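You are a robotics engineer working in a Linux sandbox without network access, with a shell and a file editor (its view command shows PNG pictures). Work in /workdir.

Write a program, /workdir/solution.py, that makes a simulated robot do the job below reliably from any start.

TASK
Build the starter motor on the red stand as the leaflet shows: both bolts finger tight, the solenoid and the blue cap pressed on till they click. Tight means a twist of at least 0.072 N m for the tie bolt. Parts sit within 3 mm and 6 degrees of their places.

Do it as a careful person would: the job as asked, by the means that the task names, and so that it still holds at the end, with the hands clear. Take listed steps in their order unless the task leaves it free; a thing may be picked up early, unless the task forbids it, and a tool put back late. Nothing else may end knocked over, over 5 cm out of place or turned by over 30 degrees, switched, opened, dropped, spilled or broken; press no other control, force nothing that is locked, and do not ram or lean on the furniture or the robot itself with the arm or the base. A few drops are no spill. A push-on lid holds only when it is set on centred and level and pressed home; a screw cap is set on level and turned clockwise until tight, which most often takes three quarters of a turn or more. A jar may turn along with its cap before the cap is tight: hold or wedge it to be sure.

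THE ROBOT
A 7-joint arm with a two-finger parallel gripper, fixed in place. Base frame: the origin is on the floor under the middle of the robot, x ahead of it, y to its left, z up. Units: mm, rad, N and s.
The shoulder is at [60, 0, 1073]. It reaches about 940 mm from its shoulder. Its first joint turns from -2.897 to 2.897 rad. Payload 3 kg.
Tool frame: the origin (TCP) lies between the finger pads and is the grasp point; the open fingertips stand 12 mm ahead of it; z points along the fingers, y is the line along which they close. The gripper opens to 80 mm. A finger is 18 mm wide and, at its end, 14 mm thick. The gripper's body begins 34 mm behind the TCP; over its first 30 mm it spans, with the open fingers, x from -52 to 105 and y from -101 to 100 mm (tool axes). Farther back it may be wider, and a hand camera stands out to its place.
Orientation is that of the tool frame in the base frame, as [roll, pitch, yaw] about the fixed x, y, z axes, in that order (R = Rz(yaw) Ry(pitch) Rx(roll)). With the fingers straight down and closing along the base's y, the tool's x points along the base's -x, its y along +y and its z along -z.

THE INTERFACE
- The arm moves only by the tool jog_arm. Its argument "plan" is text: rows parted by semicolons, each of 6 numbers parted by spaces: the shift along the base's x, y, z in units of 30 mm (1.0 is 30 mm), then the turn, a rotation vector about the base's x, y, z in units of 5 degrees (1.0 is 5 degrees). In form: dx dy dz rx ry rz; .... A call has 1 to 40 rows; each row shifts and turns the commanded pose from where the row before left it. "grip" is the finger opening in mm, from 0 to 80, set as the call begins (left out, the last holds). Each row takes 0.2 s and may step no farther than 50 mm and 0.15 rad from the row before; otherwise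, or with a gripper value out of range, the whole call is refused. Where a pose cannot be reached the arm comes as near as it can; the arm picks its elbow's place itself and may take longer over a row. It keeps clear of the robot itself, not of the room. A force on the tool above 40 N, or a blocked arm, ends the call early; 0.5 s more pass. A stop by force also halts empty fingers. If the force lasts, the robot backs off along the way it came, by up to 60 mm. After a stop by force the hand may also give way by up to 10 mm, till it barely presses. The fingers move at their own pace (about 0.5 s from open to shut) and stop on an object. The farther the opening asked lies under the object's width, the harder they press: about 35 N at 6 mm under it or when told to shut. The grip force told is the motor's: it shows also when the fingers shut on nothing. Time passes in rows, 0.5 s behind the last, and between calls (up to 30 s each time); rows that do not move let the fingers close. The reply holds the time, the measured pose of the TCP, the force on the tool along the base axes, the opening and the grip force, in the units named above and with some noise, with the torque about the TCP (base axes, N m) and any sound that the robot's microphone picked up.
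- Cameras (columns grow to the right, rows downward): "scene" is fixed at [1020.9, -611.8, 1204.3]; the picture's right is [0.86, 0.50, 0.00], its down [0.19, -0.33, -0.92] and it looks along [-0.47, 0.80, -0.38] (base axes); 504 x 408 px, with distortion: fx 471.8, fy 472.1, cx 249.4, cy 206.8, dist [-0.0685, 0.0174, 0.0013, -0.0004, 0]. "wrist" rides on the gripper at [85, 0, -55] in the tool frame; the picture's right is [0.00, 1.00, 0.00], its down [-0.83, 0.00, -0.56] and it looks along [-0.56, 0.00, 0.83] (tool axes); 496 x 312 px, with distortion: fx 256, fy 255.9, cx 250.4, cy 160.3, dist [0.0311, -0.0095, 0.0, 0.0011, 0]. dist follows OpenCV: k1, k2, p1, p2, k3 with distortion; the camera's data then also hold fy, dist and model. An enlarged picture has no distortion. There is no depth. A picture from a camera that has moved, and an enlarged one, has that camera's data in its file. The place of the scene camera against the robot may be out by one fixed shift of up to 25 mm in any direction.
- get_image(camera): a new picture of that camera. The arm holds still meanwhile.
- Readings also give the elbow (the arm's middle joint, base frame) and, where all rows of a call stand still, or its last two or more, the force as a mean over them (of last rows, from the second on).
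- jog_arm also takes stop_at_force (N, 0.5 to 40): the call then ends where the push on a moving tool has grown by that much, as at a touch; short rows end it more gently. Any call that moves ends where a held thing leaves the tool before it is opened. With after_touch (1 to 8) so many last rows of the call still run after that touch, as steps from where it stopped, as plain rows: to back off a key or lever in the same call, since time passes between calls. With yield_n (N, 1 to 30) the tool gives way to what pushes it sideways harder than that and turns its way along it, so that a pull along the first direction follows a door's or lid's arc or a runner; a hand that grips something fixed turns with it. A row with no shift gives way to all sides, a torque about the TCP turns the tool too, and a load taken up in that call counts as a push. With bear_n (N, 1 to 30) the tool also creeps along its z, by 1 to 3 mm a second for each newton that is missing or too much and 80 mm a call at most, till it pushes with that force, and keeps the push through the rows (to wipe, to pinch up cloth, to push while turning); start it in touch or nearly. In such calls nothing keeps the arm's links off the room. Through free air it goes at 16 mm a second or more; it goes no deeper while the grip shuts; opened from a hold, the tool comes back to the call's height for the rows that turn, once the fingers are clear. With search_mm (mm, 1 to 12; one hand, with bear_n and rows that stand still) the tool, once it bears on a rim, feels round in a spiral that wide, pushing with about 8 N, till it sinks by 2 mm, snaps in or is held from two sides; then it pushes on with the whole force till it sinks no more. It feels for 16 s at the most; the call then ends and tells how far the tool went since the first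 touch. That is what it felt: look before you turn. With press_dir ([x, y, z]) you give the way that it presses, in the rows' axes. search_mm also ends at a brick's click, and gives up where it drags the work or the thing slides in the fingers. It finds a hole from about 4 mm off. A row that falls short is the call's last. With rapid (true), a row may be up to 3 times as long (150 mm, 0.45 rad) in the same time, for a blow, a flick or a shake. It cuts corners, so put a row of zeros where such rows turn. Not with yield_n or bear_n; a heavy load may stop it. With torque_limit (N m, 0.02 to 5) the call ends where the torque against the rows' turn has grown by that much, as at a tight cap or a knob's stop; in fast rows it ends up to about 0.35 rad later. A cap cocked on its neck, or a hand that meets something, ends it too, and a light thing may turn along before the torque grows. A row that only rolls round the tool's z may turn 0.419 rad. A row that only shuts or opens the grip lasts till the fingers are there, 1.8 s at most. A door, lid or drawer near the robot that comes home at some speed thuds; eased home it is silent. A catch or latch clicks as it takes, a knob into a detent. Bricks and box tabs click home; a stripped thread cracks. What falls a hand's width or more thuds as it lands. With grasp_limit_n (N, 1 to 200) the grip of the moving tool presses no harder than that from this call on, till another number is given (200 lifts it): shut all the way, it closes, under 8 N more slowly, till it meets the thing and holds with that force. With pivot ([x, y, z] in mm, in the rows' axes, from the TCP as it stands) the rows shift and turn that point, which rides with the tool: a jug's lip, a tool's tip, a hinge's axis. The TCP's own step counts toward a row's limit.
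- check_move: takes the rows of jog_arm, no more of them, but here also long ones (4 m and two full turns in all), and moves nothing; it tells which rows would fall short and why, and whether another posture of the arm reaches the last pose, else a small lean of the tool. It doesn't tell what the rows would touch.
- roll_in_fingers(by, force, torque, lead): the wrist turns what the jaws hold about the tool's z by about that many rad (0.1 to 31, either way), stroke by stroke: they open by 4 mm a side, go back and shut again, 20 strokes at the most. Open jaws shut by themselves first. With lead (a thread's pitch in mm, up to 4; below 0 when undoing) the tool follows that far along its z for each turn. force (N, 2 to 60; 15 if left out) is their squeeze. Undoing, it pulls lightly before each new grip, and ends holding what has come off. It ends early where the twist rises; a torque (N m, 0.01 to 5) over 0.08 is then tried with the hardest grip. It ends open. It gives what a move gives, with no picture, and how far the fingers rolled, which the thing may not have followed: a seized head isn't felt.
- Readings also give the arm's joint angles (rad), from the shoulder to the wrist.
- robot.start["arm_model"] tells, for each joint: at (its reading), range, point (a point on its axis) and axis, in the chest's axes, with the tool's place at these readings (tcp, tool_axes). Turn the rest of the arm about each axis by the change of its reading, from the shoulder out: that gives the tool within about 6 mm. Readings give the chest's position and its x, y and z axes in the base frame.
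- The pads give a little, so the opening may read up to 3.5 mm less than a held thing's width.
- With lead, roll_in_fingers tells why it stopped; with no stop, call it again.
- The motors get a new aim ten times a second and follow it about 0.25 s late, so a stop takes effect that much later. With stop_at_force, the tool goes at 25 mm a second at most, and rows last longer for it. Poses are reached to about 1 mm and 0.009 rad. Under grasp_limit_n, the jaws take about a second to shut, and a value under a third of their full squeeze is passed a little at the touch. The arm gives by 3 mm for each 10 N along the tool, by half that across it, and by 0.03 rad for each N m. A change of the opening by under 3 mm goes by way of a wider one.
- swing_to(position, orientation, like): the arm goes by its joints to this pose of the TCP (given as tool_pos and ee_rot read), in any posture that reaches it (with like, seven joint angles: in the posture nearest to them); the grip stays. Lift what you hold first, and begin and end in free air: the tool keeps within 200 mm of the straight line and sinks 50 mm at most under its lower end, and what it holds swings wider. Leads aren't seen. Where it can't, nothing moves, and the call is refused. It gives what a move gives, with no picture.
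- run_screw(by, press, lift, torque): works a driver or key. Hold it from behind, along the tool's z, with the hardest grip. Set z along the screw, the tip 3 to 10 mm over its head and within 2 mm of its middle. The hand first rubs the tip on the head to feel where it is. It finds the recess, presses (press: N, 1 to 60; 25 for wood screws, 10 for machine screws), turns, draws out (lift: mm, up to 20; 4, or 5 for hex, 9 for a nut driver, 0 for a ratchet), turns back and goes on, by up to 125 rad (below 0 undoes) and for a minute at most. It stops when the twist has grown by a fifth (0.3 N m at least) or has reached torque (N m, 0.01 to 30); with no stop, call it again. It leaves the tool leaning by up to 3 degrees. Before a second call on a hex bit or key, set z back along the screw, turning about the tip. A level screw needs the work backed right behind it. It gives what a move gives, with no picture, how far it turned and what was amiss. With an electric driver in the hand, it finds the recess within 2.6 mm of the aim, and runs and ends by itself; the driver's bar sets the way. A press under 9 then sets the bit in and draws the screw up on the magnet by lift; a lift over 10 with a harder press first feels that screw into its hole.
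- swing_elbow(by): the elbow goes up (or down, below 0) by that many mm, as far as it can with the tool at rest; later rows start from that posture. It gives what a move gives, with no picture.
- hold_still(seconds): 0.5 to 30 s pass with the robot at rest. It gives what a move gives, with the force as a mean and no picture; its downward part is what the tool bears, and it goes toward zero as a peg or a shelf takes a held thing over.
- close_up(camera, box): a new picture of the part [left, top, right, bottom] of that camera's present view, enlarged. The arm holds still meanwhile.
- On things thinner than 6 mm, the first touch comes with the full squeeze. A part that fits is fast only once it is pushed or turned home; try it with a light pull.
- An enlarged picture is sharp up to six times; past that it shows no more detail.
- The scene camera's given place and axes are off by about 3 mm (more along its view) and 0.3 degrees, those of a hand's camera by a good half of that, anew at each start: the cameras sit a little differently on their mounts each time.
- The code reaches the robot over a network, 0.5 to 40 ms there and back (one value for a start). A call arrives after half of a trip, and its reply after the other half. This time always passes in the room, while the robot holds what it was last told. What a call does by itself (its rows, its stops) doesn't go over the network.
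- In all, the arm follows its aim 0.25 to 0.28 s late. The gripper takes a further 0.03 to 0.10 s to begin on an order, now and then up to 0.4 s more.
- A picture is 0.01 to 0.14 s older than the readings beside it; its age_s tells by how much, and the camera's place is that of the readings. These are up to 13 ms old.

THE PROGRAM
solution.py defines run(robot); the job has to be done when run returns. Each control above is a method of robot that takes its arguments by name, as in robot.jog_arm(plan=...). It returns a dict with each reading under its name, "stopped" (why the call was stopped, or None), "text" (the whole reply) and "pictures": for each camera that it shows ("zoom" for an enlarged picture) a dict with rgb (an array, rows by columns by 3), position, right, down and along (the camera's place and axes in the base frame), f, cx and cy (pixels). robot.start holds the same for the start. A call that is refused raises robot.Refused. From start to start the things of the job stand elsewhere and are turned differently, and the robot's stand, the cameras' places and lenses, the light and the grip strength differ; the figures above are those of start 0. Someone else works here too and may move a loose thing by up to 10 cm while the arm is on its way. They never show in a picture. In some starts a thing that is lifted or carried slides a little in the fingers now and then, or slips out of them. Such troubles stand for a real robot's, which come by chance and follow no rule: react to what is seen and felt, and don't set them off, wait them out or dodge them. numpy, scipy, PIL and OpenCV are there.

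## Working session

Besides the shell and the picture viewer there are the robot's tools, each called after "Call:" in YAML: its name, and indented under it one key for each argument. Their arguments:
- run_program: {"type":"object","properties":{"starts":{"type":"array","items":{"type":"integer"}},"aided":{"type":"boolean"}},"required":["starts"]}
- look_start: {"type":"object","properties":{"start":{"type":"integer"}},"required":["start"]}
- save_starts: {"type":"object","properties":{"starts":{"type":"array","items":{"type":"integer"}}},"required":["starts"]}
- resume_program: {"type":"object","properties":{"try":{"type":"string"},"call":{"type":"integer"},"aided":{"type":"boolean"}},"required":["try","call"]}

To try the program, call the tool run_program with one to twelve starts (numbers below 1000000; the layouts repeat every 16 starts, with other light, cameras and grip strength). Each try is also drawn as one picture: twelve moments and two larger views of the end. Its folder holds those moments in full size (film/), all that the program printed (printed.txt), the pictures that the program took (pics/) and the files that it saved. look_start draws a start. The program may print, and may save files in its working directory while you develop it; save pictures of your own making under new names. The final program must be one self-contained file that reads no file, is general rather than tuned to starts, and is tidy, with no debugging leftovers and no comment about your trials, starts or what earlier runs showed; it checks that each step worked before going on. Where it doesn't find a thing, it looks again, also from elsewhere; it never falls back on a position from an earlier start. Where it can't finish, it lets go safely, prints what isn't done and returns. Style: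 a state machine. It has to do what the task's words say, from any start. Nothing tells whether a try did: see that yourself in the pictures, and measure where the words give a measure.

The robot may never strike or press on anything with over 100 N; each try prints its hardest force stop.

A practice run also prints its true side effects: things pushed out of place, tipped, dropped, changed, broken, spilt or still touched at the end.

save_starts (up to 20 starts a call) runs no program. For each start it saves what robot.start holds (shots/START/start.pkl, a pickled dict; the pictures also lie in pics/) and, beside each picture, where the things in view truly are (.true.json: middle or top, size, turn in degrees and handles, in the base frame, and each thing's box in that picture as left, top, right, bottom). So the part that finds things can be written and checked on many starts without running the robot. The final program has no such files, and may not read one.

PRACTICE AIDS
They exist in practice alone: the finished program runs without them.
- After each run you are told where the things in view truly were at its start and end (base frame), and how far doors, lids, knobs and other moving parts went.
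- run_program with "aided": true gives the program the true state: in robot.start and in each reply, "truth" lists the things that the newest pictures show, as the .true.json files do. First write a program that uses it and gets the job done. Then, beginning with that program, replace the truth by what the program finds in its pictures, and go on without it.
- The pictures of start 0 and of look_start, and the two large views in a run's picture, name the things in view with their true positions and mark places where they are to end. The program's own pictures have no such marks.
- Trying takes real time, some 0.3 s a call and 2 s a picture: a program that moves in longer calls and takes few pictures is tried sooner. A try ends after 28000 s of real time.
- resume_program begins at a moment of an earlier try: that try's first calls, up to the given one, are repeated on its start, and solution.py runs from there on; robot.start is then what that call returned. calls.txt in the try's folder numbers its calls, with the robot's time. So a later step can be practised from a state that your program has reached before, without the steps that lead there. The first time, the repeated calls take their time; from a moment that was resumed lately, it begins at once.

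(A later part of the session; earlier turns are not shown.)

View /workdir/tmp/sheet_scene0.png

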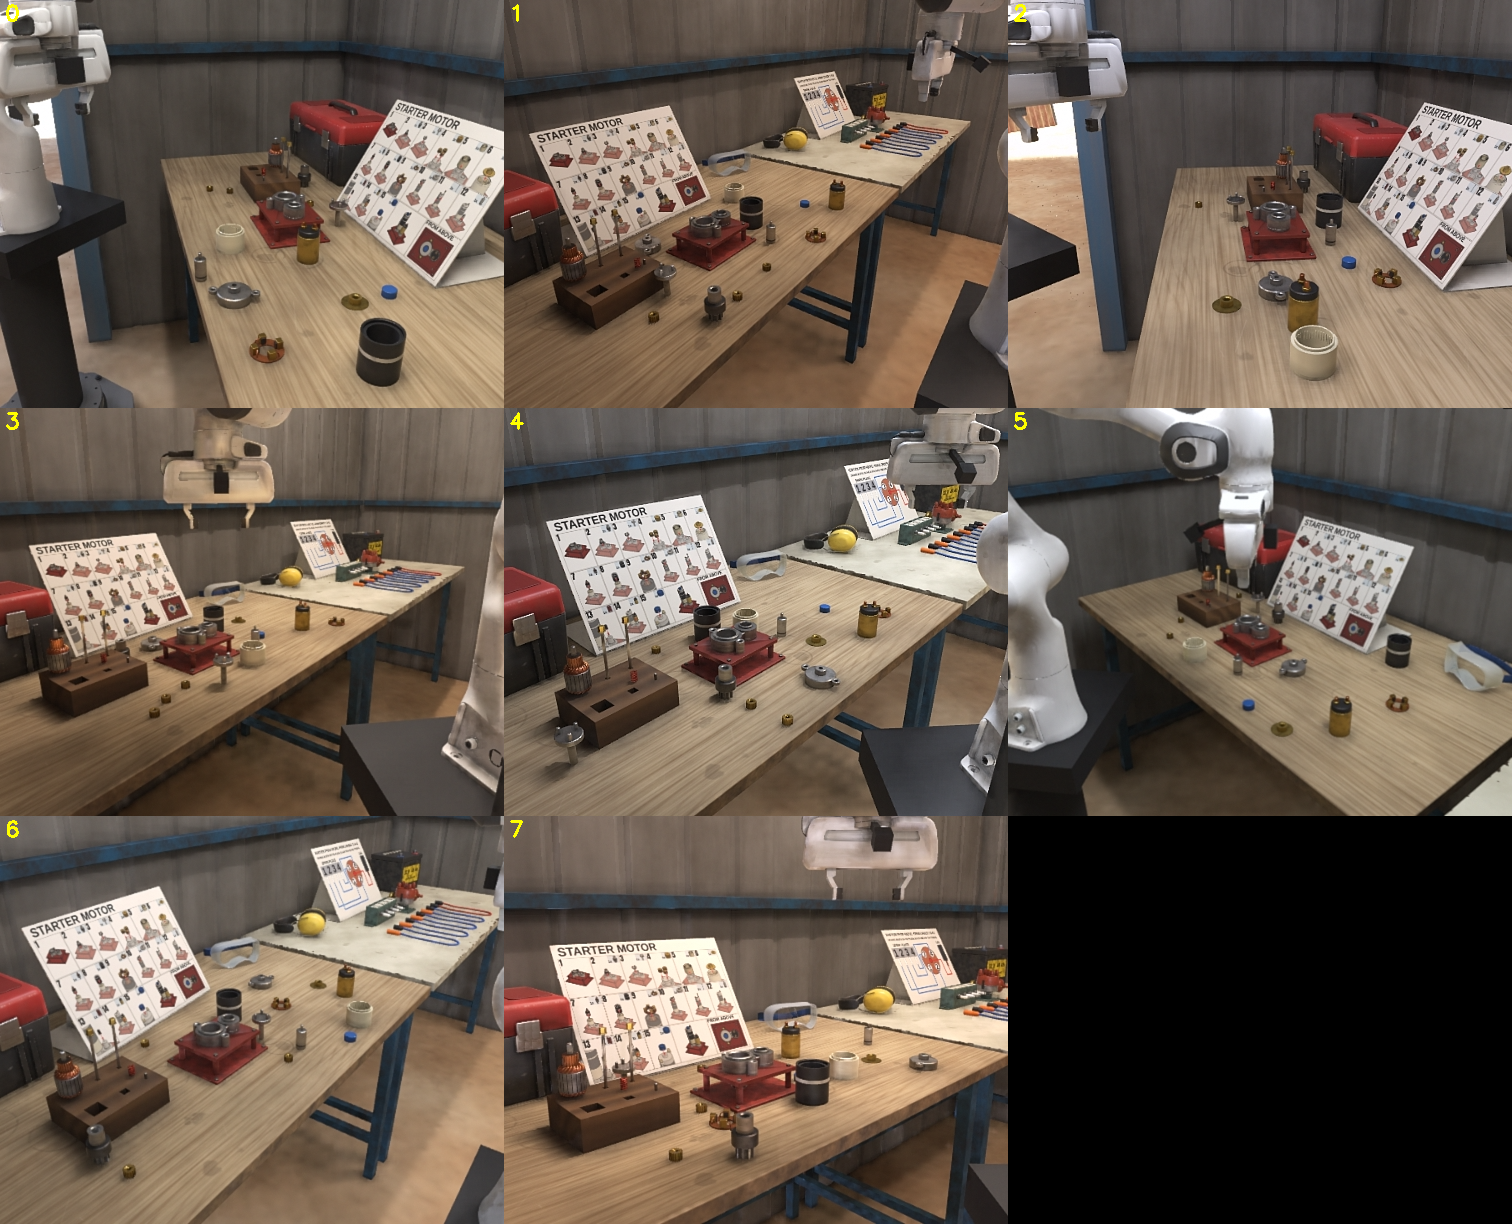

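```bash
cd /workdir; cat > solution.py <<'E'
def run(robot):
    print([m for m in dir(robot) if not m.startswith('_')])
    print(robot.start.get('truth'))
    for box in ([40,120,250,280],[40,135,124,203],[95,135,179,203],[150,130,234,198],[50,170,134,238],[105,170,189,238],[160,165,244,233],[60,205,144,273],[115,200,199,268],[170,195,254,263],[180,220,300,310],[40,210,190,330]):
        r=robot.close_up(camera='scene',box=box)
    print({k:v for k,v in r.items() if k not in('pictures','truth')})
    print({k:(v if k!='rgb' else v.shape) for k,v in r['pictures']['zoom'].items()})
E
```

```text
(no output)
```

Call:
run_program:
  starts: [7]
  aided: true

```text
start 7: the program ran to its end; ended at 0 s after 12 calls; force stops 0; side effects: none; picture: runs/003_start7/film.png
truly, at the start (base frame, mm): pinion drive middle [182.0, 517.0, 770.0], turned -2.0 degrees; planet carrier middle [413.0, 752.0, 772.0], turned 170.0 degrees; planet gear middle [168.0, 611.0, 746.0], turned 85.0 degrees; planet gear middle [556.0, 629.0, 746.0], turned 163.0 degrees; planet gear middle [337.0, 599.0, 746.0], turned -46.0 degrees; ring gear middle [537.0, 334.0, 762.0], turned 3.0 degrees; bearing disc middle [649.0, 256.0, 746.0], turned -95.0 degrees; rewound armature middle [264.0, 788.0, 822.0], turned -45.0 degrees; field yoke middle [398.0, 409.0, 774.0], turned 38.0 degrees; brush ring middle [288.0, 555.0, 748.0], turned -137.0 degrees; rear bracket middle [604.0, 151.0, 754.0], turned -119.0 degrees; solenoid core middle [793.0, 238.0, 768.0], turned 65.0 degrees; return spring middle [293.0, 716.0, 802.0], turned -40.0 degrees; tie bolt middle [305.0, 750.0, 818.0], turned -45.0 degrees; tie bolt middle [339.0, 716.0, 818.0], turned -45.0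 degrees; solenoid can middle [677.0, 438.0, 781.0], turned -170.0 degrees
truly, at the end (base frame, mm): pinion drive middle [182.0, 517.0, 770.0], turned -2.0 degrees; planet carrier middle [413.0, 752.0, 772.0], turned 170.0 degrees; planet gear middle [168.0, 611.0, 746.0], turned 85.0 degrees; planet gear middle [556.0, 629.0, 746.0], turned 163.0 degrees; planet gear middle [337.0, 599.0, 746.0], turned -46.0 degrees; ring gear middle [537.0, 334.0, 762.0], turned 3.0 degrees; bearing disc middle [649.0, 256.0, 746.0], turned -95.0 degrees; rewound armature middle [264.0, 788.0, 822.0], turned -45.0 degrees; field yoke middle [398.0, 409.0, 774.0], turned 38.0 degrees; brush ring middle [288.0, 555.0, 748.0], turned -137.0 degrees; rear bracket middle [604.0, 151.0, 754.0], turned -119.0 degrees; solenoid core middle [793.0, 238.0, 768.0], turned 65.0 degrees; return spring middle [293.0, 716.0, 802.0], turned -40.0 degrees; tie bolt middle [305.0, 750.0, 818.0], turned -45.0 degrees; tie bolt middle [339.0, 716.0, 818.0], turned -45.0 degrees; solenoid can middle [677.0, 438.0, 781.0], turned -170.0 degrees
e': 'planet carrier', 'centre': [413.0, 752.0, 772.0], 'size': [42.0, 42.0, 65.0], 'yaw': 170.0, 'tilt': 0, 'foot_top_z': [740.0, 805.0]}, {'name': 'planet gear', 'centre': [168.0, 611.0, 746.0], 'size': [18.0, 17.0, 12.0], 'yaw': 85.0, 'tilt': 0, 'foot_top_z': [740.0, 752.0]}, {'name': 'planet gear', 'centre': [556.0, 629.0, 746.0], 'size': [18.0, 17.0, 12.0], 'yaw': 163.0, 'tilt': 0, 'foot_top_z': [740.0, 752.0]}, {'name': 'planet gear', 'centre': [337.0, 599.0, 746.0], 'size': [18.0, 17.0, 12.0], 'yaw': -46.0, 'tilt': 0, 'foot_top_z': [740.0, 752.0]}, {'name': 'ring gear', 'centre': [537.0, 334.0, 762.0], 'size': [60.0, 60.0, 45.0], 'yaw': 3.0, 'tilt':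 0, 'foot_top_z': [740.0, 785.0]}, {'name': 'bearing disc', 'centre': [649.0, 256.0, 746.0], 'size': [47.0, 47.0, 13.0], 'yaw': -95.0, 'tilt': 0, 'foot_top_z': [740.0, 753.0]}, {'name': 'rewound armature', 'centre': [264.0, 788.0, 822.0], 'size': [42.0, 42.0, 109.0], 'yaw': -45.0, 'tilt': 0, 'foot_top_z': [767.0, 876.0]}, {'name': 'field yoke', 'centre': [398.0, 409.0, 774.0], 'size': [60.0, 60.0, 68.0], 'yaw': 38.0, 'tilt': 0, 'foot_top_z': [740.0, 808.0]}, {'name': 'brush ring', 'centre': [288.0, 555.0, 748.0], 'size': [52.0, 52.0, 16.0], 'yaw': -137.0, 'tilt': 0, 'foot_top_z': [740.0, 756.0]}, {'name': 'rear bracket', 'centre': [604.0, 151.0, 754.0], 'size': [60.0, 90.0, 29.0], 'yaw': -119.0, 'tilt': 0, 'foot_top_z': [740.0, 769.0]}, {'name': 'solenoid core', 'centre': [793.0, 238.0, 768.0], 'size': [22.0, 22.0, 56.0], 'yaw': 65.0, 'tilt': 0, 'foot_top_z': [740.0, 796.0]}, {'name': 'return spring', 'centre': [293.0, 716.0, 802.0], 'size': [12.0, 12.0, 21.0], 'yaw': -40.0, 'tilt': 0, 'foot_top_z': [792.0, 813.0]}, {'name': 'tie bolt', 'centre': [305.0, 750.0, 818.0], 'size': [13.0, 13.0, 146.0], 'yaw': -45.0, 'tilt': 2, 'foot_top_z': [745.0, 891.0]}, {'name': 'tie bolt', 'centre': [339.0, 716.0, 818.0], 'size': [13.0, 13.0, 146.0], 'yaw': -45.0, 'tilt': 2, 'foot_top_z': [745.0, 891.0]}, {'name': 'solenoid can', 'centre': [677.0, 438.0, 781.0], 'size': [44.0, 44.0, 82.0], 'yaw': -170.0, 'tilt': 0, 'foot_top_z': [740.0, 822.0]}]
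{'stopped': None, 'text': '3.29 times; it has an f, cx and cy of its own', '3.29 times; it has an f, cx and cy of its own': ''}
{'position': array([-467.1,  479.6, 1079.4]), 'right': array([ 0.039 , -0.9992,  0.    ]), 'down': array([-0.2144, -0.0084, -0.9767]), 'along': array([ 0.976 ,  0.0381, -0.2146]), 'f': 1656.3, 'cx': 699.7, 'cy': -6.6, 'age_s': 0.061, 'rgb': (408, 504, 3)}
```

```bash
cd /workdir; ls runs/003_start7 runs/003_start7/*/; head -c 600 runs/003_start7/printed.txt; cat runs/003_start7/calls.txt | head -3
cat > dev/mont.py <<'E'
import sys, cv2, numpy as np
# usage: mont.py out cols scale files...
out,cols,sc=sys.argv[1],int(sys.argv[2]),float(sys.argv[3])
ims=[cv2.imread(f) for f in sys.argv[4:]]
ims=[cv2.resize(i,None,fx=sc,fy=sc,interpolation=cv2.INTER_CUBIC if sc>1 else cv2.INTER_AREA) for i in ims]
H=max(i.shape[0] for i in ims);W=max(i.shape[1] for i in ims)
rows=(len(ims)+cols-1)//cols
o=np.zeros((rows*H,cols*W,3),np.uint8)
for k,i in enumerate(ims):
    cv2.putText(i,sys.argv[4+k].split('/')[-1][:3],(3,14),0,0.45,(0,255,255),1)
    o[k//cols*H:k//cols*H+i.shape[0],k%cols*W:k%cols*W+i.shape[1]]=i
cv2.imwrite(out,o)
E
python3 dev/mont.py tmp/m.png 3 1 runs/003_start7/pics/00[2-9]_zoom.png runs/003_start7/pics/010_zoom.png
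```

```text
runs/003_start7:
calls.txt
film
film.png
pics
printed.txt
solution.py

runs/003_start7/film/:
00_0s.png
01_0s.png
02_0s.png
03_0s.png
04_0s.png
05_0s.png
06_0s.png
07_0s.png
08_0s.png
09_0s.png
10_0s.png
11_0s.png

runs/003_start7/pics/:
000_scene.json
000_scene.png
000_wrist.json
000_wrist.png
001_zoom.json
001_zoom.png
002_zoom.json
002_zoom.png
003_zoom.json
003_zoom.png
004_zoom.json
004_zoom.png
005_zoom.json
005_zoom.png
006_zoom.json
006_zoom.png
007_zoom.json
007_zoom.png
008_zoom.json
008_zoom.png
009_zoom.json
009_zoom.png
010_zoom.json
010_zoom.png
011_zoom.json
011_zoom.png
012_zoom.json
012_zoom.png
['Refused', 'start']
[{'name': 'pinion drive', 'centre': [182.0, 517.0, 770.0], 'size': [38.0, 38.0, 60.0], 'yaw': -2.0, 'tilt': 0, 'foot_top_z': [740.0, 800.0]}, {'name': 'planet carrier', 'centre': [413.0, 752.0, 772.0], 'size': [42.0, 42.0, 65.0], 'yaw': 170.0, 'tilt': 0, 'foot_top_z': [740.0, 805.0]}, {'name': 'planet gear', 'centre': [168.0, 611.0, 746.0], 'size': [18.0, 17.0, 12.0], 'yaw': 85.0, 'tilt': 0, 'foot_top_z': [740.0, 752.0]}, {'name': 'planet gear', 'centre': [556.0, 629.0, 746.0], 'size': [18.0, 17.0, 12.0], 'yaw': 163.0, 'tilt': 0, 'foot_top_z': [740.0, 752.0]}, {'name': 'pl1 0.0 s close_up
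2 0.0 s close_up
3 0.1 s close_up
```

View /workdir/tmp/m.png

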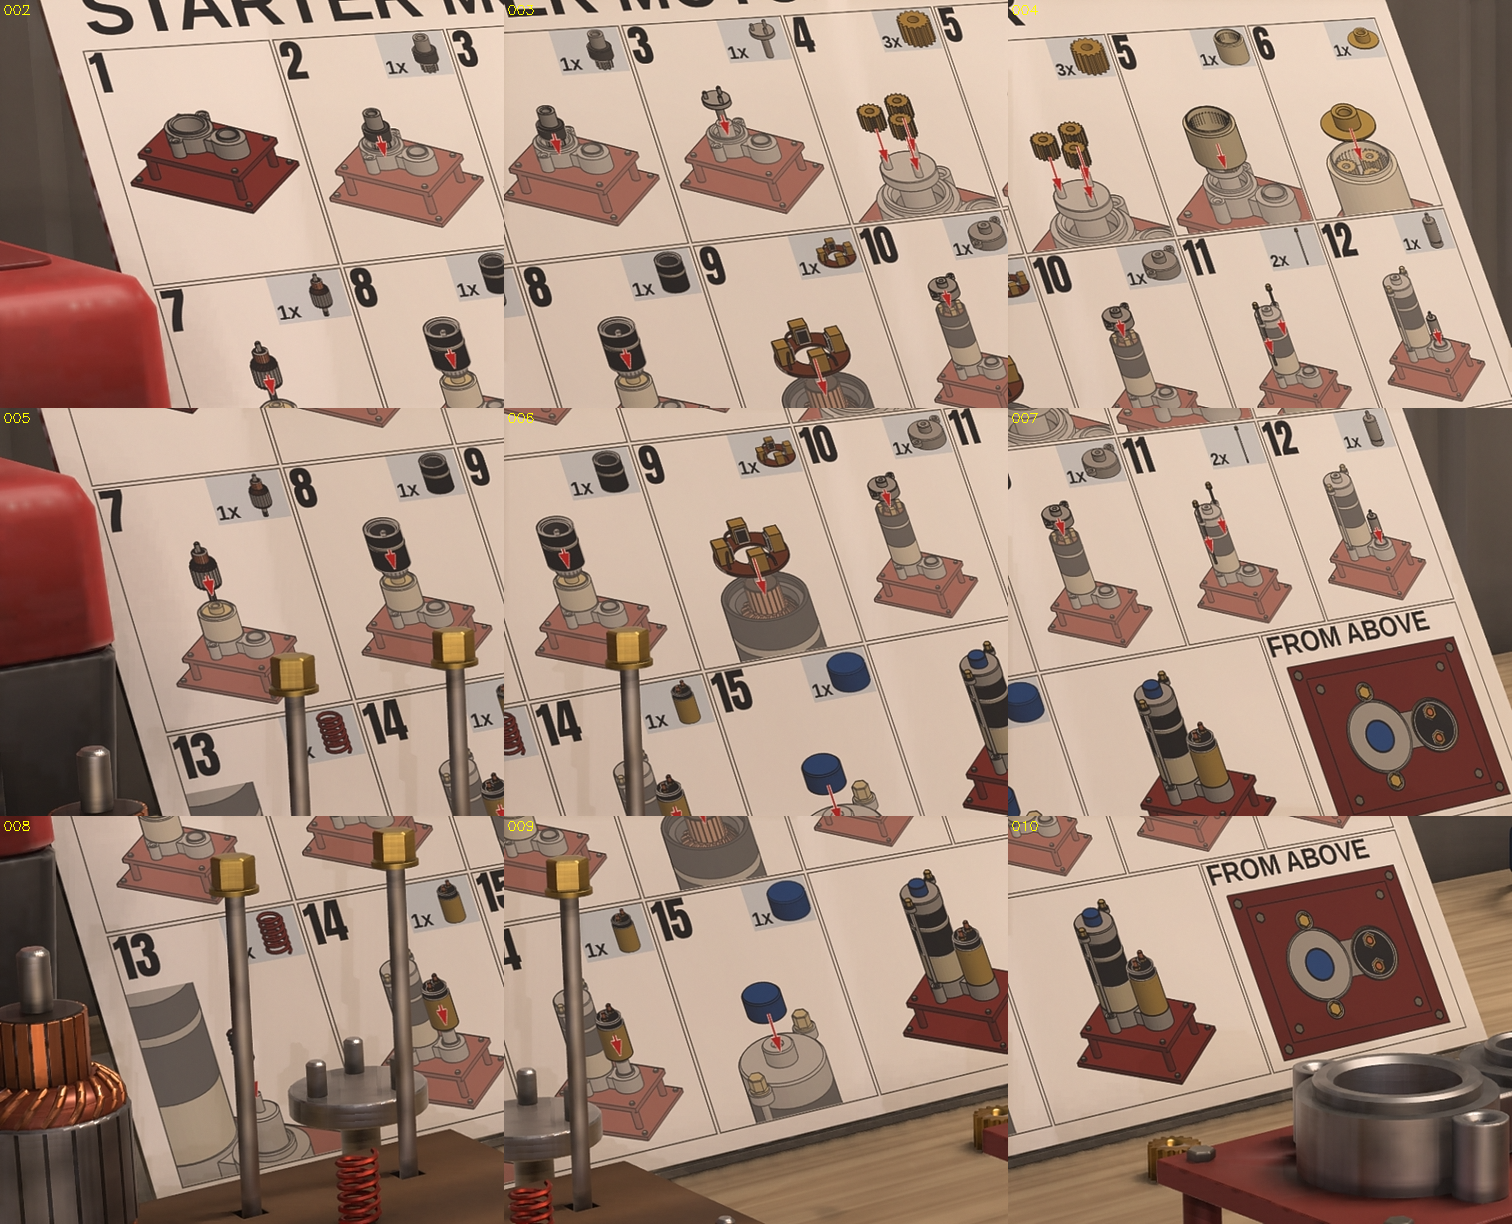

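```bash
cd /workdir; cat > dev/base.py <<'E'
import numpy as np, cv2, pickle, time
from scipy.spatial.transform import Rotation as Rot
def Rz(a): return Rot.from_euler('z',a,degrees=True).as_matrix()
def Ry(a): return Rot.from_euler('y',a,degrees=True).as_matrix()
DOWN=np.diag([-1.,1,-1])
def hand(yaw,tilt=0):
    """yaw: heading the camera looks to; tilt>0: fingers point forward along heading"""
    return Rz(yaw)@Ry(-tilt)@DOWN
CAM=np.array([85.,0,-55]); CAMZ=np.array([-0.5636,0,0.826])
class Arm:
    def __init__(s,robot):
        s.r=robot; s.truth=robot.start.get('truth'); s.log=[]
        s.take(robot.start if 'tool_pos' in robot.start else robot.hold_still(seconds=0.5))
    def take(s,r):
        s.last=r
        s.p=np.array(r['tool_pos'],float); s.R=Rot.from_euler('xyz',r['ee_rot']).as_matrix()
        s.f=np.array(r['ft_force']); s.w=r['gripper_width']; s.q=np.array(r['joint angles'])
        if r.get('truth'): s.truth=r['truth']
        return r
    def rows(s,rows,**k):
        plan=';'.join(' '.join('%.5f'%v for v in list(np.array(r[:3])/30)+list(np.degrees(r[3:])/5)) for r in rows)
        return s.take(s.r.jog_arm(plan=plan,**k))
    def move(s,p,R=None,step=40,turn=0.13,**k):
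        R=s.R if R is None else R
        d=np.array(p,float)-s.p; w=Rot.from_matrix(R@s.R.T).as_rotvec()
        n=int(max(1,np.ceil(np.linalg.norm(d)/step),np.ceil(np.linalg.norm(w)/turn)))
        row=np.r_[d,w]/n
        while n>0:
            r=s.rows([row]*min(n,40),**k); n-=40
            if r['stopped']: break
        return r
    def fine(s,p,R=None,**k):
        R=s.R if R is None else R
        r=s.move(p,R,**k)
        for i in range(3):
            if r['stopped'] or np.linalg.norm(s.p-p)<0.25: break
            r=s.move(p,R)
        return r
    def pic(s,cam='wrist',box=None,tag=''):
        r=s.r.get_image(camera=cam) if box is None else s.r.close_up(camera=cam,box=[float(b) for b in box])
        if r.get('truth'): s.truth=r['truth']
        p=dict(r['pictures'][cam if box is None else 'zoom']); p.update(tp=s.p.copy(),tR=s.R.copy(),tag=tag,w=s.w,truth=s.truth,cam=cam,box=box)
        s.log.append(p); return p
    def zoom_at(s,X,z,cam='wrist',tag=''):
        if cam=='wrist':
            c=dict(position=s.p+s.R@CAM,right=s.R[:,1],along=s.R@CAMZ,down=s.R@np.array([-.826,0,-.5636]),f=256,cx=250,cy=160); W,H=496,312
        else:
            c=s.scene; W,H=504,408
        u,v=proj(c,np.array(X,float))
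        w,h=W/z,H/z
        l=np.clip(u-w/2,0,W-w);t=np.clip(v-h/2,0,H-h)
        return s.pic(cam,[l,t,l+w,t+h],tag)
    def view(s,X,yaw,tilt,dist,up=0):
        """put the camera at dist from X; X is seen `up` degrees above the picture's middle"""
        R=hand(yaw,tilt); a=np.radians(34.3-up); ray=R@np.array([-np.sin(a),0,np.cos(a)])
        return s.move(np.array(X,float)-ray*dist-R@CAM,R)
    def T(s,name,i=0): return [t for t in s.truth if t['name']==name][i]
    def save(s): pickle.dump(s.log,open('log.pkl','wb'))
def proj(c,X):
    d=np.asarray(X,float)-c['position']; z=d@c['along']
    return np.stack([c['cx']+c['f']*(d@c['right'])/z,c['cy']+c['f']*(d@c['down'])/z],-1)
E
cat dev/base.py - > solution.py <<'E'
def run(robot):
    a=Arm(robot); a.scene=robot.start['pictures']['scene']
    t0=time.time()
    r=a.move([560,60,1130],hand(0,-25)); print(r['text'],list(r.keys()),list(r.get('pictures',{})),time.time()-t0)
    a.pic(); print(time.time()-t0)
    for b in ([0,0,248,156],[248,0,496,156],[0,156,248,312],[248,156,496,312]): a.pic(box=b)
    print(time.time()-t0)
    for y in (0,-45,45,90):
        r=a.move([450,200,1000],hand(y,0)); print(r['text'])
        a.zoom_at(a.p+[0,0,60],1.8,'scene')
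    a.save()
E
```

```text
(no output)
```

Call:
run_program:
  starts: [1]
  aided: true

```text
start 1: the program ran to its end; ended at 12 s after 14 calls; force stops 0; side effects: none; picture: runs/004_start1/film.png
truly, at the start (base frame, mm): pinion drive middle [506.0, 253.0, 770.0], turned 87.0 degrees; planet carrier middle [625.0, 257.0, 772.0], turned 17.0 degrees; planet gear middle [590.0, 323.0, 746.0], turned -98.0 degrees; planet gear middle [521.0, 71.0, 746.0], turned 21.0 degrees; planet gear middle [508.0, 187.0, 746.0], turned -126.0 degrees; ring gear middle [815.0, -189.0, 762.0], turned -11.0 degrees; bearing disc middle [777.0, -50.0, 746.0], turned 155.0 degrees; rewound armature middle [744.0, 370.0, 822.0], turned -90.0 degrees; field yoke middle [674.0, -83.0, 774.0], turned -163.0 degrees; brush ring middle [502.0, -115.0, 748.0], turned 74.0 degrees; rear bracket middle [794.0, 160.0, 754.0], turned -131.0 degrees; solenoid core middle [581.0, -35.0, 768.0], turned -176.0 degrees; return spring middle [679.0, 278.0, 802.0], turned -103.0 degrees; tie bolt middle [746.0, 314.0, 818.0], turned -90.0 degrees; tie bolt middle [746.0, 266.0, 818.0], turned -90.0 degrees; solenoid can middle [543.0, -314.0, 781.0], turned 89.0 degrees
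truly, at the end (base frame, mm): pinion drive middle [506.0, 253.0, 770.0], turned 87.0 degrees; planet carrier middle [625.0, 257.0, 772.0], turned 17.0 degrees; planet gear middle [590.0, 323.0, 746.0], turned -98.0 degrees; planet gear middle [521.0, 71.0, 746.0], turned 21.0 degrees; planet gear middle [508.0, 187.0, 746.0], turned -126.0 degrees; ring gear middle [815.0, -189.0, 762.0], turned -11.0 degrees; rewound armature middle [744.0, 370.0, 822.0], turned -90.0 degrees; field yoke middle [674.0, -83.0, 774.0], turned -163.0 degrees; brush ring middle [502.0, -115.0, 748.0], turned 74.0 degrees; rear bracket middle [794.0, 160.0, 754.0], turned -131.0 degrees; solenoid core middle [581.0, -35.0, 768.0], turned -176.0 degrees; return spring middle [679.0, 278.0, 802.0], turned -103.0 degrees; tie bolt middle [746.0, 314.0, 818.0], turned -90.0 degrees; tie bolt middle [746.0, 266.0, 818.0], turned -90.0 degrees; solenoid can middle [543.0, -314.0, 781.0], turned 89.0 degrees; dust cap middle [621.0, -270.0, 747.0], turned -143.0 degrees
time_s: 2.9
tool_pos: [559.9, 60.1, 1129.7]
ee_rot: [-3.138, -0.435, 3.138]
ft_force: [0.2, 0.6, -0.2]
wrist_torque: [-0.02, 0.01, 0.02]
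gripper_width: 79.7
grip_force: 0.0
joint angles: [-0.101, 0.117, 0.215, 1.726, 0.023, 1.733, 0.12]
elbow: [177.9, 8.7, 1375.6]
joints allow a turn about the tool's z of: [1.92, -3.665]
chest position: [0.4, 0.1, 1073.1]
chest axes: [[1.0, 0.0001, 0.0], [-0.0001, 1.0, 0.0], [0.0, 0.0, 1.0]] ['stopped', 'text', 'time_s', 'tool_pos', 'ee_rot', 'ft_force', 'wrist_torque', 'gripper_width', 'grip_force', 'joint angles', 'elbow', "joints allow a turn about the tool's z of", 'chest position', 'chest axes', 'truth', 'pictures'] [] 0.8236255645751953
1.266752004623413
2.4002912044525146
time_s: 4.9
tool_pos: [450.6, 199.4, 1001.3]
ee_rot: [3.141, -0.002, -3.136]
ft_force: [-0.7, 0.0, -0.3]
wrist_torque: [0.01, 0.01, -0.02]
gripper_width: 79.7
grip_force: 0.1
joint angles: [0.068, -0.251, 0.401, 2.52, 0.131, 0.859, 0.368]
elbow: [53.9, 31.6, 1396.6]
joints allow a turn about the tool's z of: [2.269, -4.189]
chest position: [0.3, 0.1, 1073.1]
chest axes: [[1.0, 0.0, 0.0], [0.0, 1.0, 0.0], [0.0, 0.0, 1.0]]
time_s: 6.9
tool_pos: [449.4, 200.9, 999.6]
ee_rot: [3.14, -0.001, 2.351]
ft_force: [0.5, 0.4, 0.7]
wrist_torque: [0.0, -0.03, 0.0]
gripper_width: 79.7
grip_force: 0.1
joint angles: [-0.023, -0.262, 0.497, 2.525, 0.168, 0.855, 1.141]
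elbow: [48.8, 38.9, 1396.2]
joints allow a turn about the tool's z of: [1.571, -4.887]
chest position: [0.3, 0.1, 1073.1]
chest axes: [[1.0, 0.0, 0.0], [0.0, 1.0, 0.0], [0.0, 0.0, 1.0]]
time_s: 10.1
tool_pos: [449.6, 199.2, 999.5]
ee_rot: [3.14, -0.004, -2.346]
ft_force: [-0.3, 0.0, 0.7]
wrist_torque: [0.03, 0.0, -0.01]
gripper_width: 79.7
grip_force: 0.1
joint angles: [0.178, -0.241, 0.293, 2.525, 0.093, 0.853, -0.394]
elbow: [59.2, 23.5, 1397.6]
joints allow a turn about the tool's z of: [3.142, -3.316]
chest position: [0.3, 0.1, 1073.1]
chest axes: [[1.0, 0.0, 0.0], [0.0, 1.0, 0.0], [0.0, 0.0, 1.0]]
time_s: 11.9
tool_pos: [449.8, 199.9, 999.6]
ee_rot: [-3.141, 0.004, -1.576]
ft_force: [0.0, -0.2, -0.2]
wrist_torque: [0.0, -0.01, 0.03]
gripper_width: 79.7
grip_force: 0.0
joint angles: [0.271, -0.236, 0.201, 2.527, 0.066, 0.846, -1.143]
elbow: [61.1, 19.3, 1400.8]
joints allow a turn about the tool's z of: [3.84, -2.618]
chest position: [0.3, 0.1, 1073.1]
chest axes: [[1.0, 0.0, 0.0], [0.0, 1.0, 0.0], [0.0, 0.0, 1.0]]
```

```bash
cd /workdir; ls runs/004_start1 runs/004_start1/pics | tr '\n' ' '; python3 dev/mont.py tmp/m.png 3 1 runs/004_start1/pics/00[1-9]_*.png
```

```text
runs/004_start1: calls.txt film film.png log.pkl pics printed.txt solution.py  runs/004_start1/pics: 000_scene.json 000_scene.png 000_wrist.json 000_wrist.png 002_wrist.json 002_wrist.png 003_zoom.json 003_zoom.png 004_zoom.json 004_zoom.png 005_zoom.json 005_zoom.png 006_zoom.json 006_zoom.png 008_zoom.json 008_zoom.png 011_zoom.json 011_zoom.png 013_zoom.json 013_zoom.png 016_zoom.json 016_zoom.png 
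```

View /workdir/tmp/m.png

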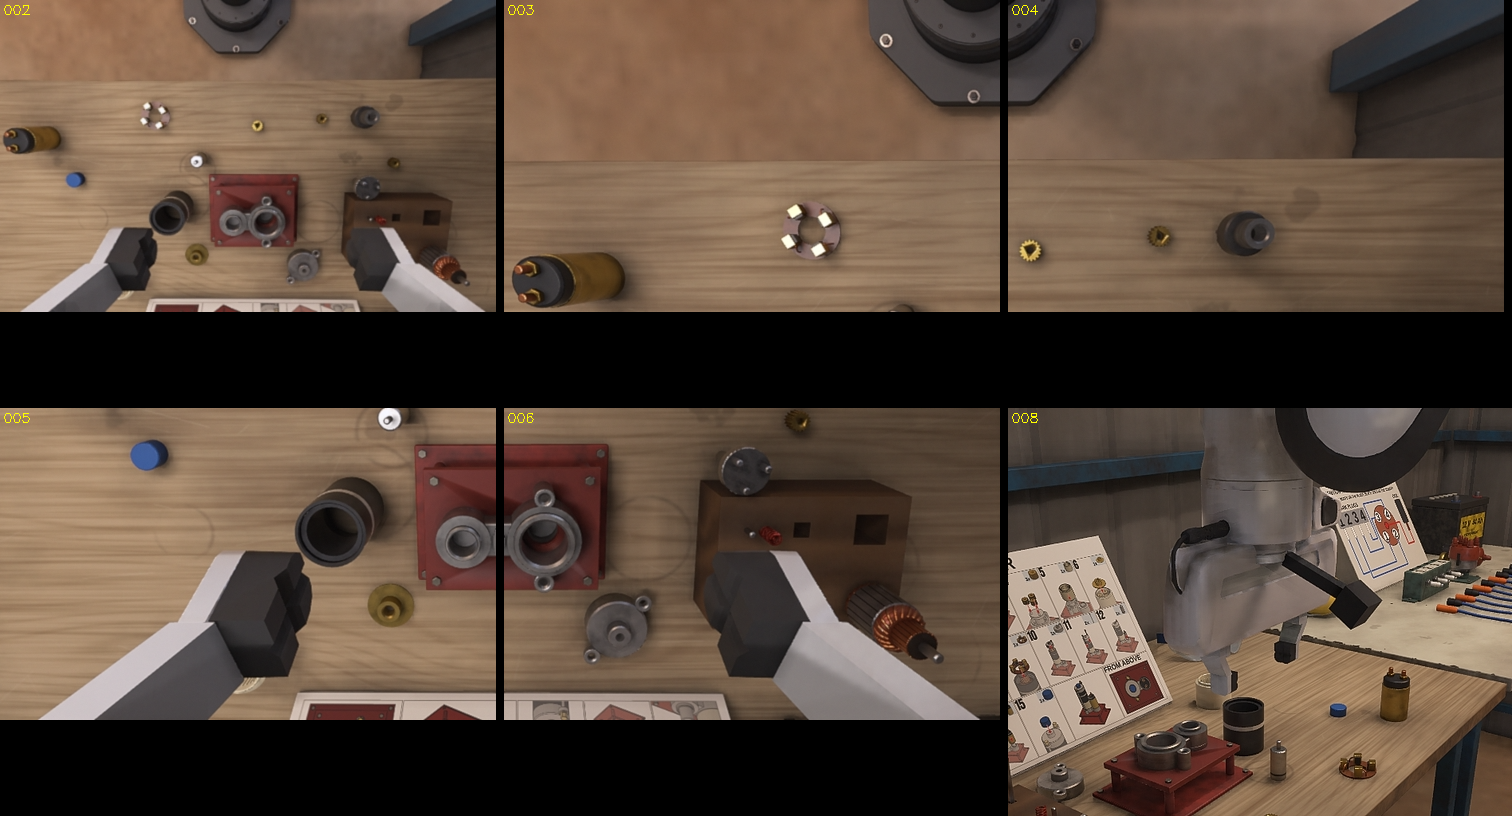

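```bash
cd /workdir; cat dev/base.py - > solution.py <<'E'
def run(robot):
    a=Arm(robot); a.scene=robot.start['pictures']['scene']
    a.move([560,60,1130],hand(0,-25)); a.pic()
    T=[t for t in a.truth if t['name']!='planet gear']+[a.T('planet gear',1),dict(name='housing',centre=[685,65,800],size=[130,100,40])]
    if not any(t['name']=='dust cap' for t in T): T.append(dict(name='dust cap',centre=[621,-270,747],size=[27,27,14]))
    if not any(t['name']=='bearing disc' for t in T): T.append(dict(name='bearing disc',centre=[777,-50,746],size=[47,47,13]))
    for t in T:
        c=np.array(t['centre']); size=np.hypot(max(t['size'][:2]),t['size'][2])
        for tilt,d,up in ((20,330,3),(0,260,18)):
            a.view(c,0,tilt,d,up)
            a.zoom_at(c,min(6,312/256*d/size*0.95),tag=t['name'])
    a.move([450,0,1000],hand(0,0))
    for g in (80,40,0):
        a.rows([np.zeros(6)]*3,grip=g)
        a.pic(tag='fingers'); a.zoom_at(a.p+a.R@[0,g/2,0],2.5,tag='finger')
    a.rows([np.zeros(6)]*3,grip=80)
    for y in (-60,-15,30):
        a.move([330,300,1150],hand(y,0))
        a.zoom_at(a.p+[0,0,40],2,'scene','hand');a.zoom_at(a.p+[0,0,0],4.5,'scene','hand')
    a.save()
E
```

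```text
(no output)
```

Call:
run_program:
  starts: [1]
  aided: true

```text
start 1: the program ran to its end; ended at 89 s after 86 calls; force stops 0; side effects: none; picture: runs/005_start1/film.png
truly, at the start (base frame, mm): pinion drive middle [506.0, 253.0, 770.0], turned 87.0 degrees; planet carrier middle [625.0, 257.0, 772.0], turned 17.0 degrees; planet gear middle [590.0, 323.0, 746.0], turned -98.0 degrees; planet gear middle [521.0, 71.0, 746.0], turned 21.0 degrees; planet gear middle [508.0, 187.0, 746.0], turned -126.0 degrees; ring gear middle [815.0, -189.0, 762.0], turned -11.0 degrees; bearing disc middle [777.0, -50.0, 746.0], turned 155.0 degrees; rewound armature middle [744.0, 370.0, 822.0], turned -90.0 degrees; field yoke middle [674.0, -83.0, 774.0], turned -163.0 degrees; brush ring middle [502.0, -115.0, 748.0], turned 74.0 degrees; rear bracket middle [794.0, 160.0, 754.0], turned -131.0 degrees; solenoid core middle [581.0, -35.0, 768.0], turned -176.0 degrees; return spring middle [679.0, 278.0, 802.0], turned -103.0 degrees; tie bolt middle [746.0, 314.0, 818.0], turned -90.0 degrees; tie bolt middle [746.0, 266.0, 818.0], turned -90.0 degrees; solenoid can middle [543.0, -314.0, 781.0], turned 89.0 degrees
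truly, at the end (base frame, mm): pinion drive middle [506.0, 253.0, 770.0], turned 87.0 degrees; planet carrier middle [625.0, 257.0, 772.0], turned 17.0 degrees; planet gear middle [590.0, 323.0, 746.0], turned -98.0 degrees; planet gear middle [521.0, 71.0, 746.0], turned 21.0 degrees; planet gear middle [508.0, 187.0, 746.0], turned -126.0 degrees; ring gear middle [815.0, -189.0, 762.0], turned -11.0 degrees; bearing disc middle [777.0, -50.0, 746.0], turned 155.0 degrees; rewound armature middle [744.0, 370.0, 822.0], turned -90.0 degrees; field yoke middle [674.0, -83.0, 774.0], turned -163.0 degrees; brush ring middle [502.0, -115.0, 748.0], turned 74.0 degrees; rear bracket middle [794.0, 160.0, 754.0], turned -131.0 degrees; solenoid core middle [581.0, -35.0, 768.0], turned -176.0 degrees; return spring middle [679.0, 278.0, 802.0], turned -103.0 degrees; tie bolt middle [746.0, 314.0, 818.0], turned -90.0 degrees; tie bolt middle [746.0, 266.0, 818.0], turned -90.0 degrees; solenoid can middle [543.0, -314.0, 781.0], turned 89.0 degrees
```

```bash
cd /workdir; cat > dev/show.py <<'E'
import pickle, cv2, numpy as np, glob
def load(n): return pickle.load(open(glob.glob(f'/workdir/runs/{n:03d}_*/log.pkl')[0],'rb'))
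def mont(ims,cols=3,out='/workdir/tmp/m.png',labels=None,sc=1):
    ims=[np.ascontiguousarray(i) for i in ims]
    if sc!=1: ims=[cv2.resize(i,None,fx=sc,fy=sc,interpolation=cv2.INTER_CUBIC if sc>1 else cv2.INTER_AREA) for i in ims]
    ims=[i if i.ndim==3 else np.dstack([i]*3) for i in ims]
    H=max(i.shape[0] for i in ims);W=max(i.shape[1] for i in ims)
    rows=(len(ims)+cols-1)//cols
    o=np.zeros((rows*H,cols*W,3),np.uint8)
    for k,i in enumerate(ims):
        i=i.copy()
        cv2.putText(i,str(labels[k]) if labels is not None else str(k),(3,14),0,0.45,(255,255,0),1)
        o[k//cols*H:k//cols*H+i.shape[0],k%cols*W:k%cols*W+i.shape[1]]=i
    cv2.imwrite(out,o[:,:,::-1])
E
cd dev; python3 -c "
from show import *
L=load(5); print([(i,p['tag']) for i,p in enumerate(L)])
I=[i for i in range(1,21)]
mont([L[i]['rgb'][::-1,::-1][:,92:404] for i in I],5,labels=I)
I=[i for i in range(21,33)]
mont([L[i]['rgb'][::-1,::-1][:,62:434] for i in I],4,labels=I,out='/workdir/tmp/m2.png')
"
```

```text
[(0, ''), (1, 'pinion drive'), (2, 'pinion drive'), (3, 'planet carrier'), (4, 'planet carrier'), (5, 'ring gear'), (6, 'ring gear'), (7, 'bearing disc'), (8, 'bearing disc'), (9, 'rewound armature'), (10, 'rewound armature'), (11, 'field yoke'), (12, 'field yoke'), (13, 'brush ring'), (14, 'brush ring'), (15, 'rear bracket'), (16, 'rear bracket'), (17, 'solenoid core'), (18, 'solenoid core'), (19, 'return spring'), (20, 'return spring'), (21, 'tie bolt'), (22, 'tie bolt'), (23, 'tie bolt'), (24, 'tie bolt'), (25, 'solenoid can'), (26, 'solenoid can'), (27, 'planet gear'), (28, 'planet gear'), (29, 'housing'), (30, 'housing'), (31, 'dust cap'), (32, 'dust cap'), (33, 'fingers'), (34, 'finger'), (35, 'fingers'), (36, 'finger'), (37, 'fingers'), (38, 'finger'), (39, 'hand'), (40,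 'hand'), (41, 'hand'), (42, 'hand'), (43, 'hand'), (44, 'hand')]
```

View /workdir/tmp/m.png

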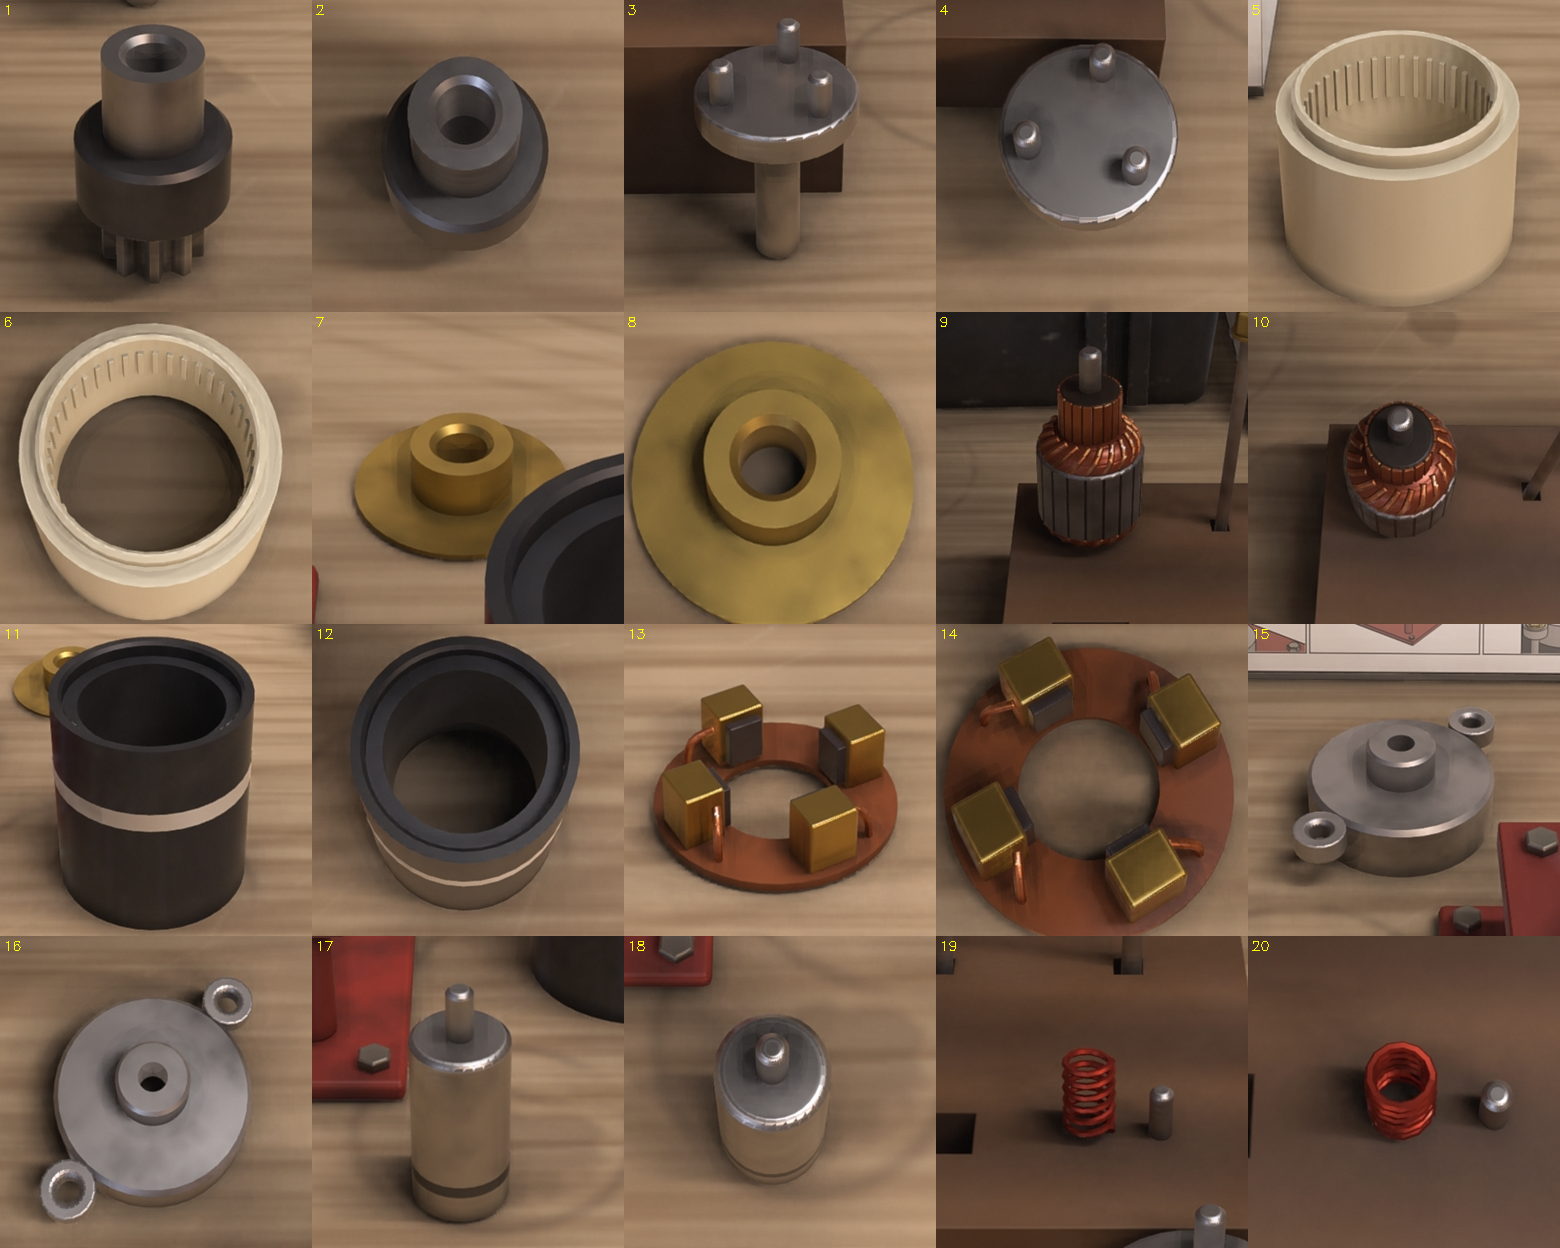

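View /workdir/tmp/m2.png

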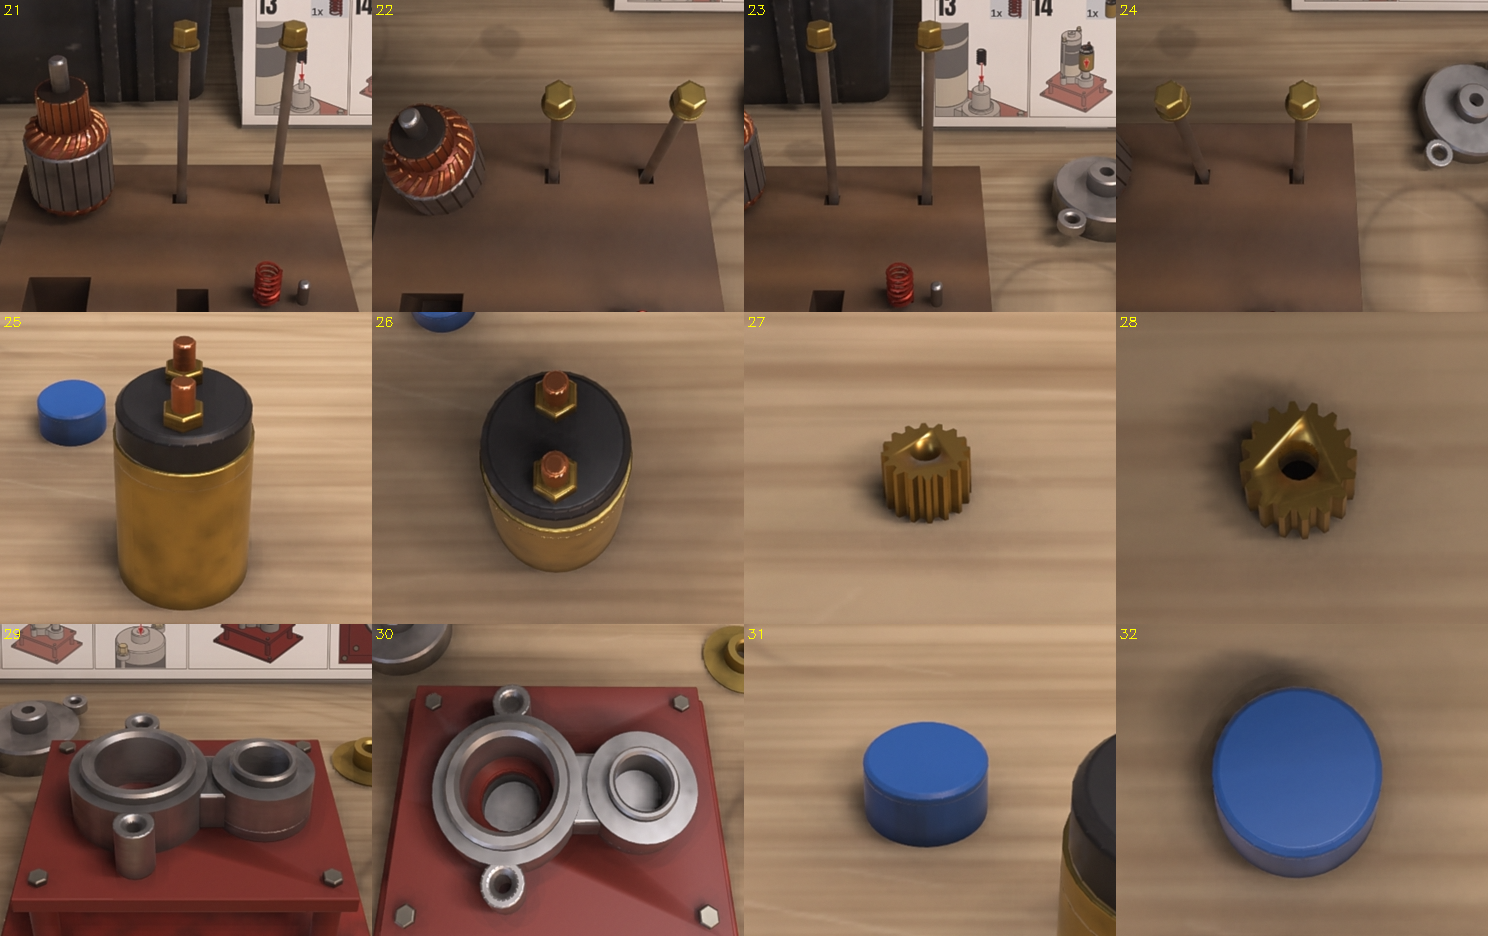

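```bash
cd /workdir/dev; python3 -c "
from show import *
L=load(5)
I=[34,36,37,39,40,41,42,43,44]
mont([L[i]['rgb'] for i in I],3,labels=I,sc=0.9)
"
```

```text
(no output)
```

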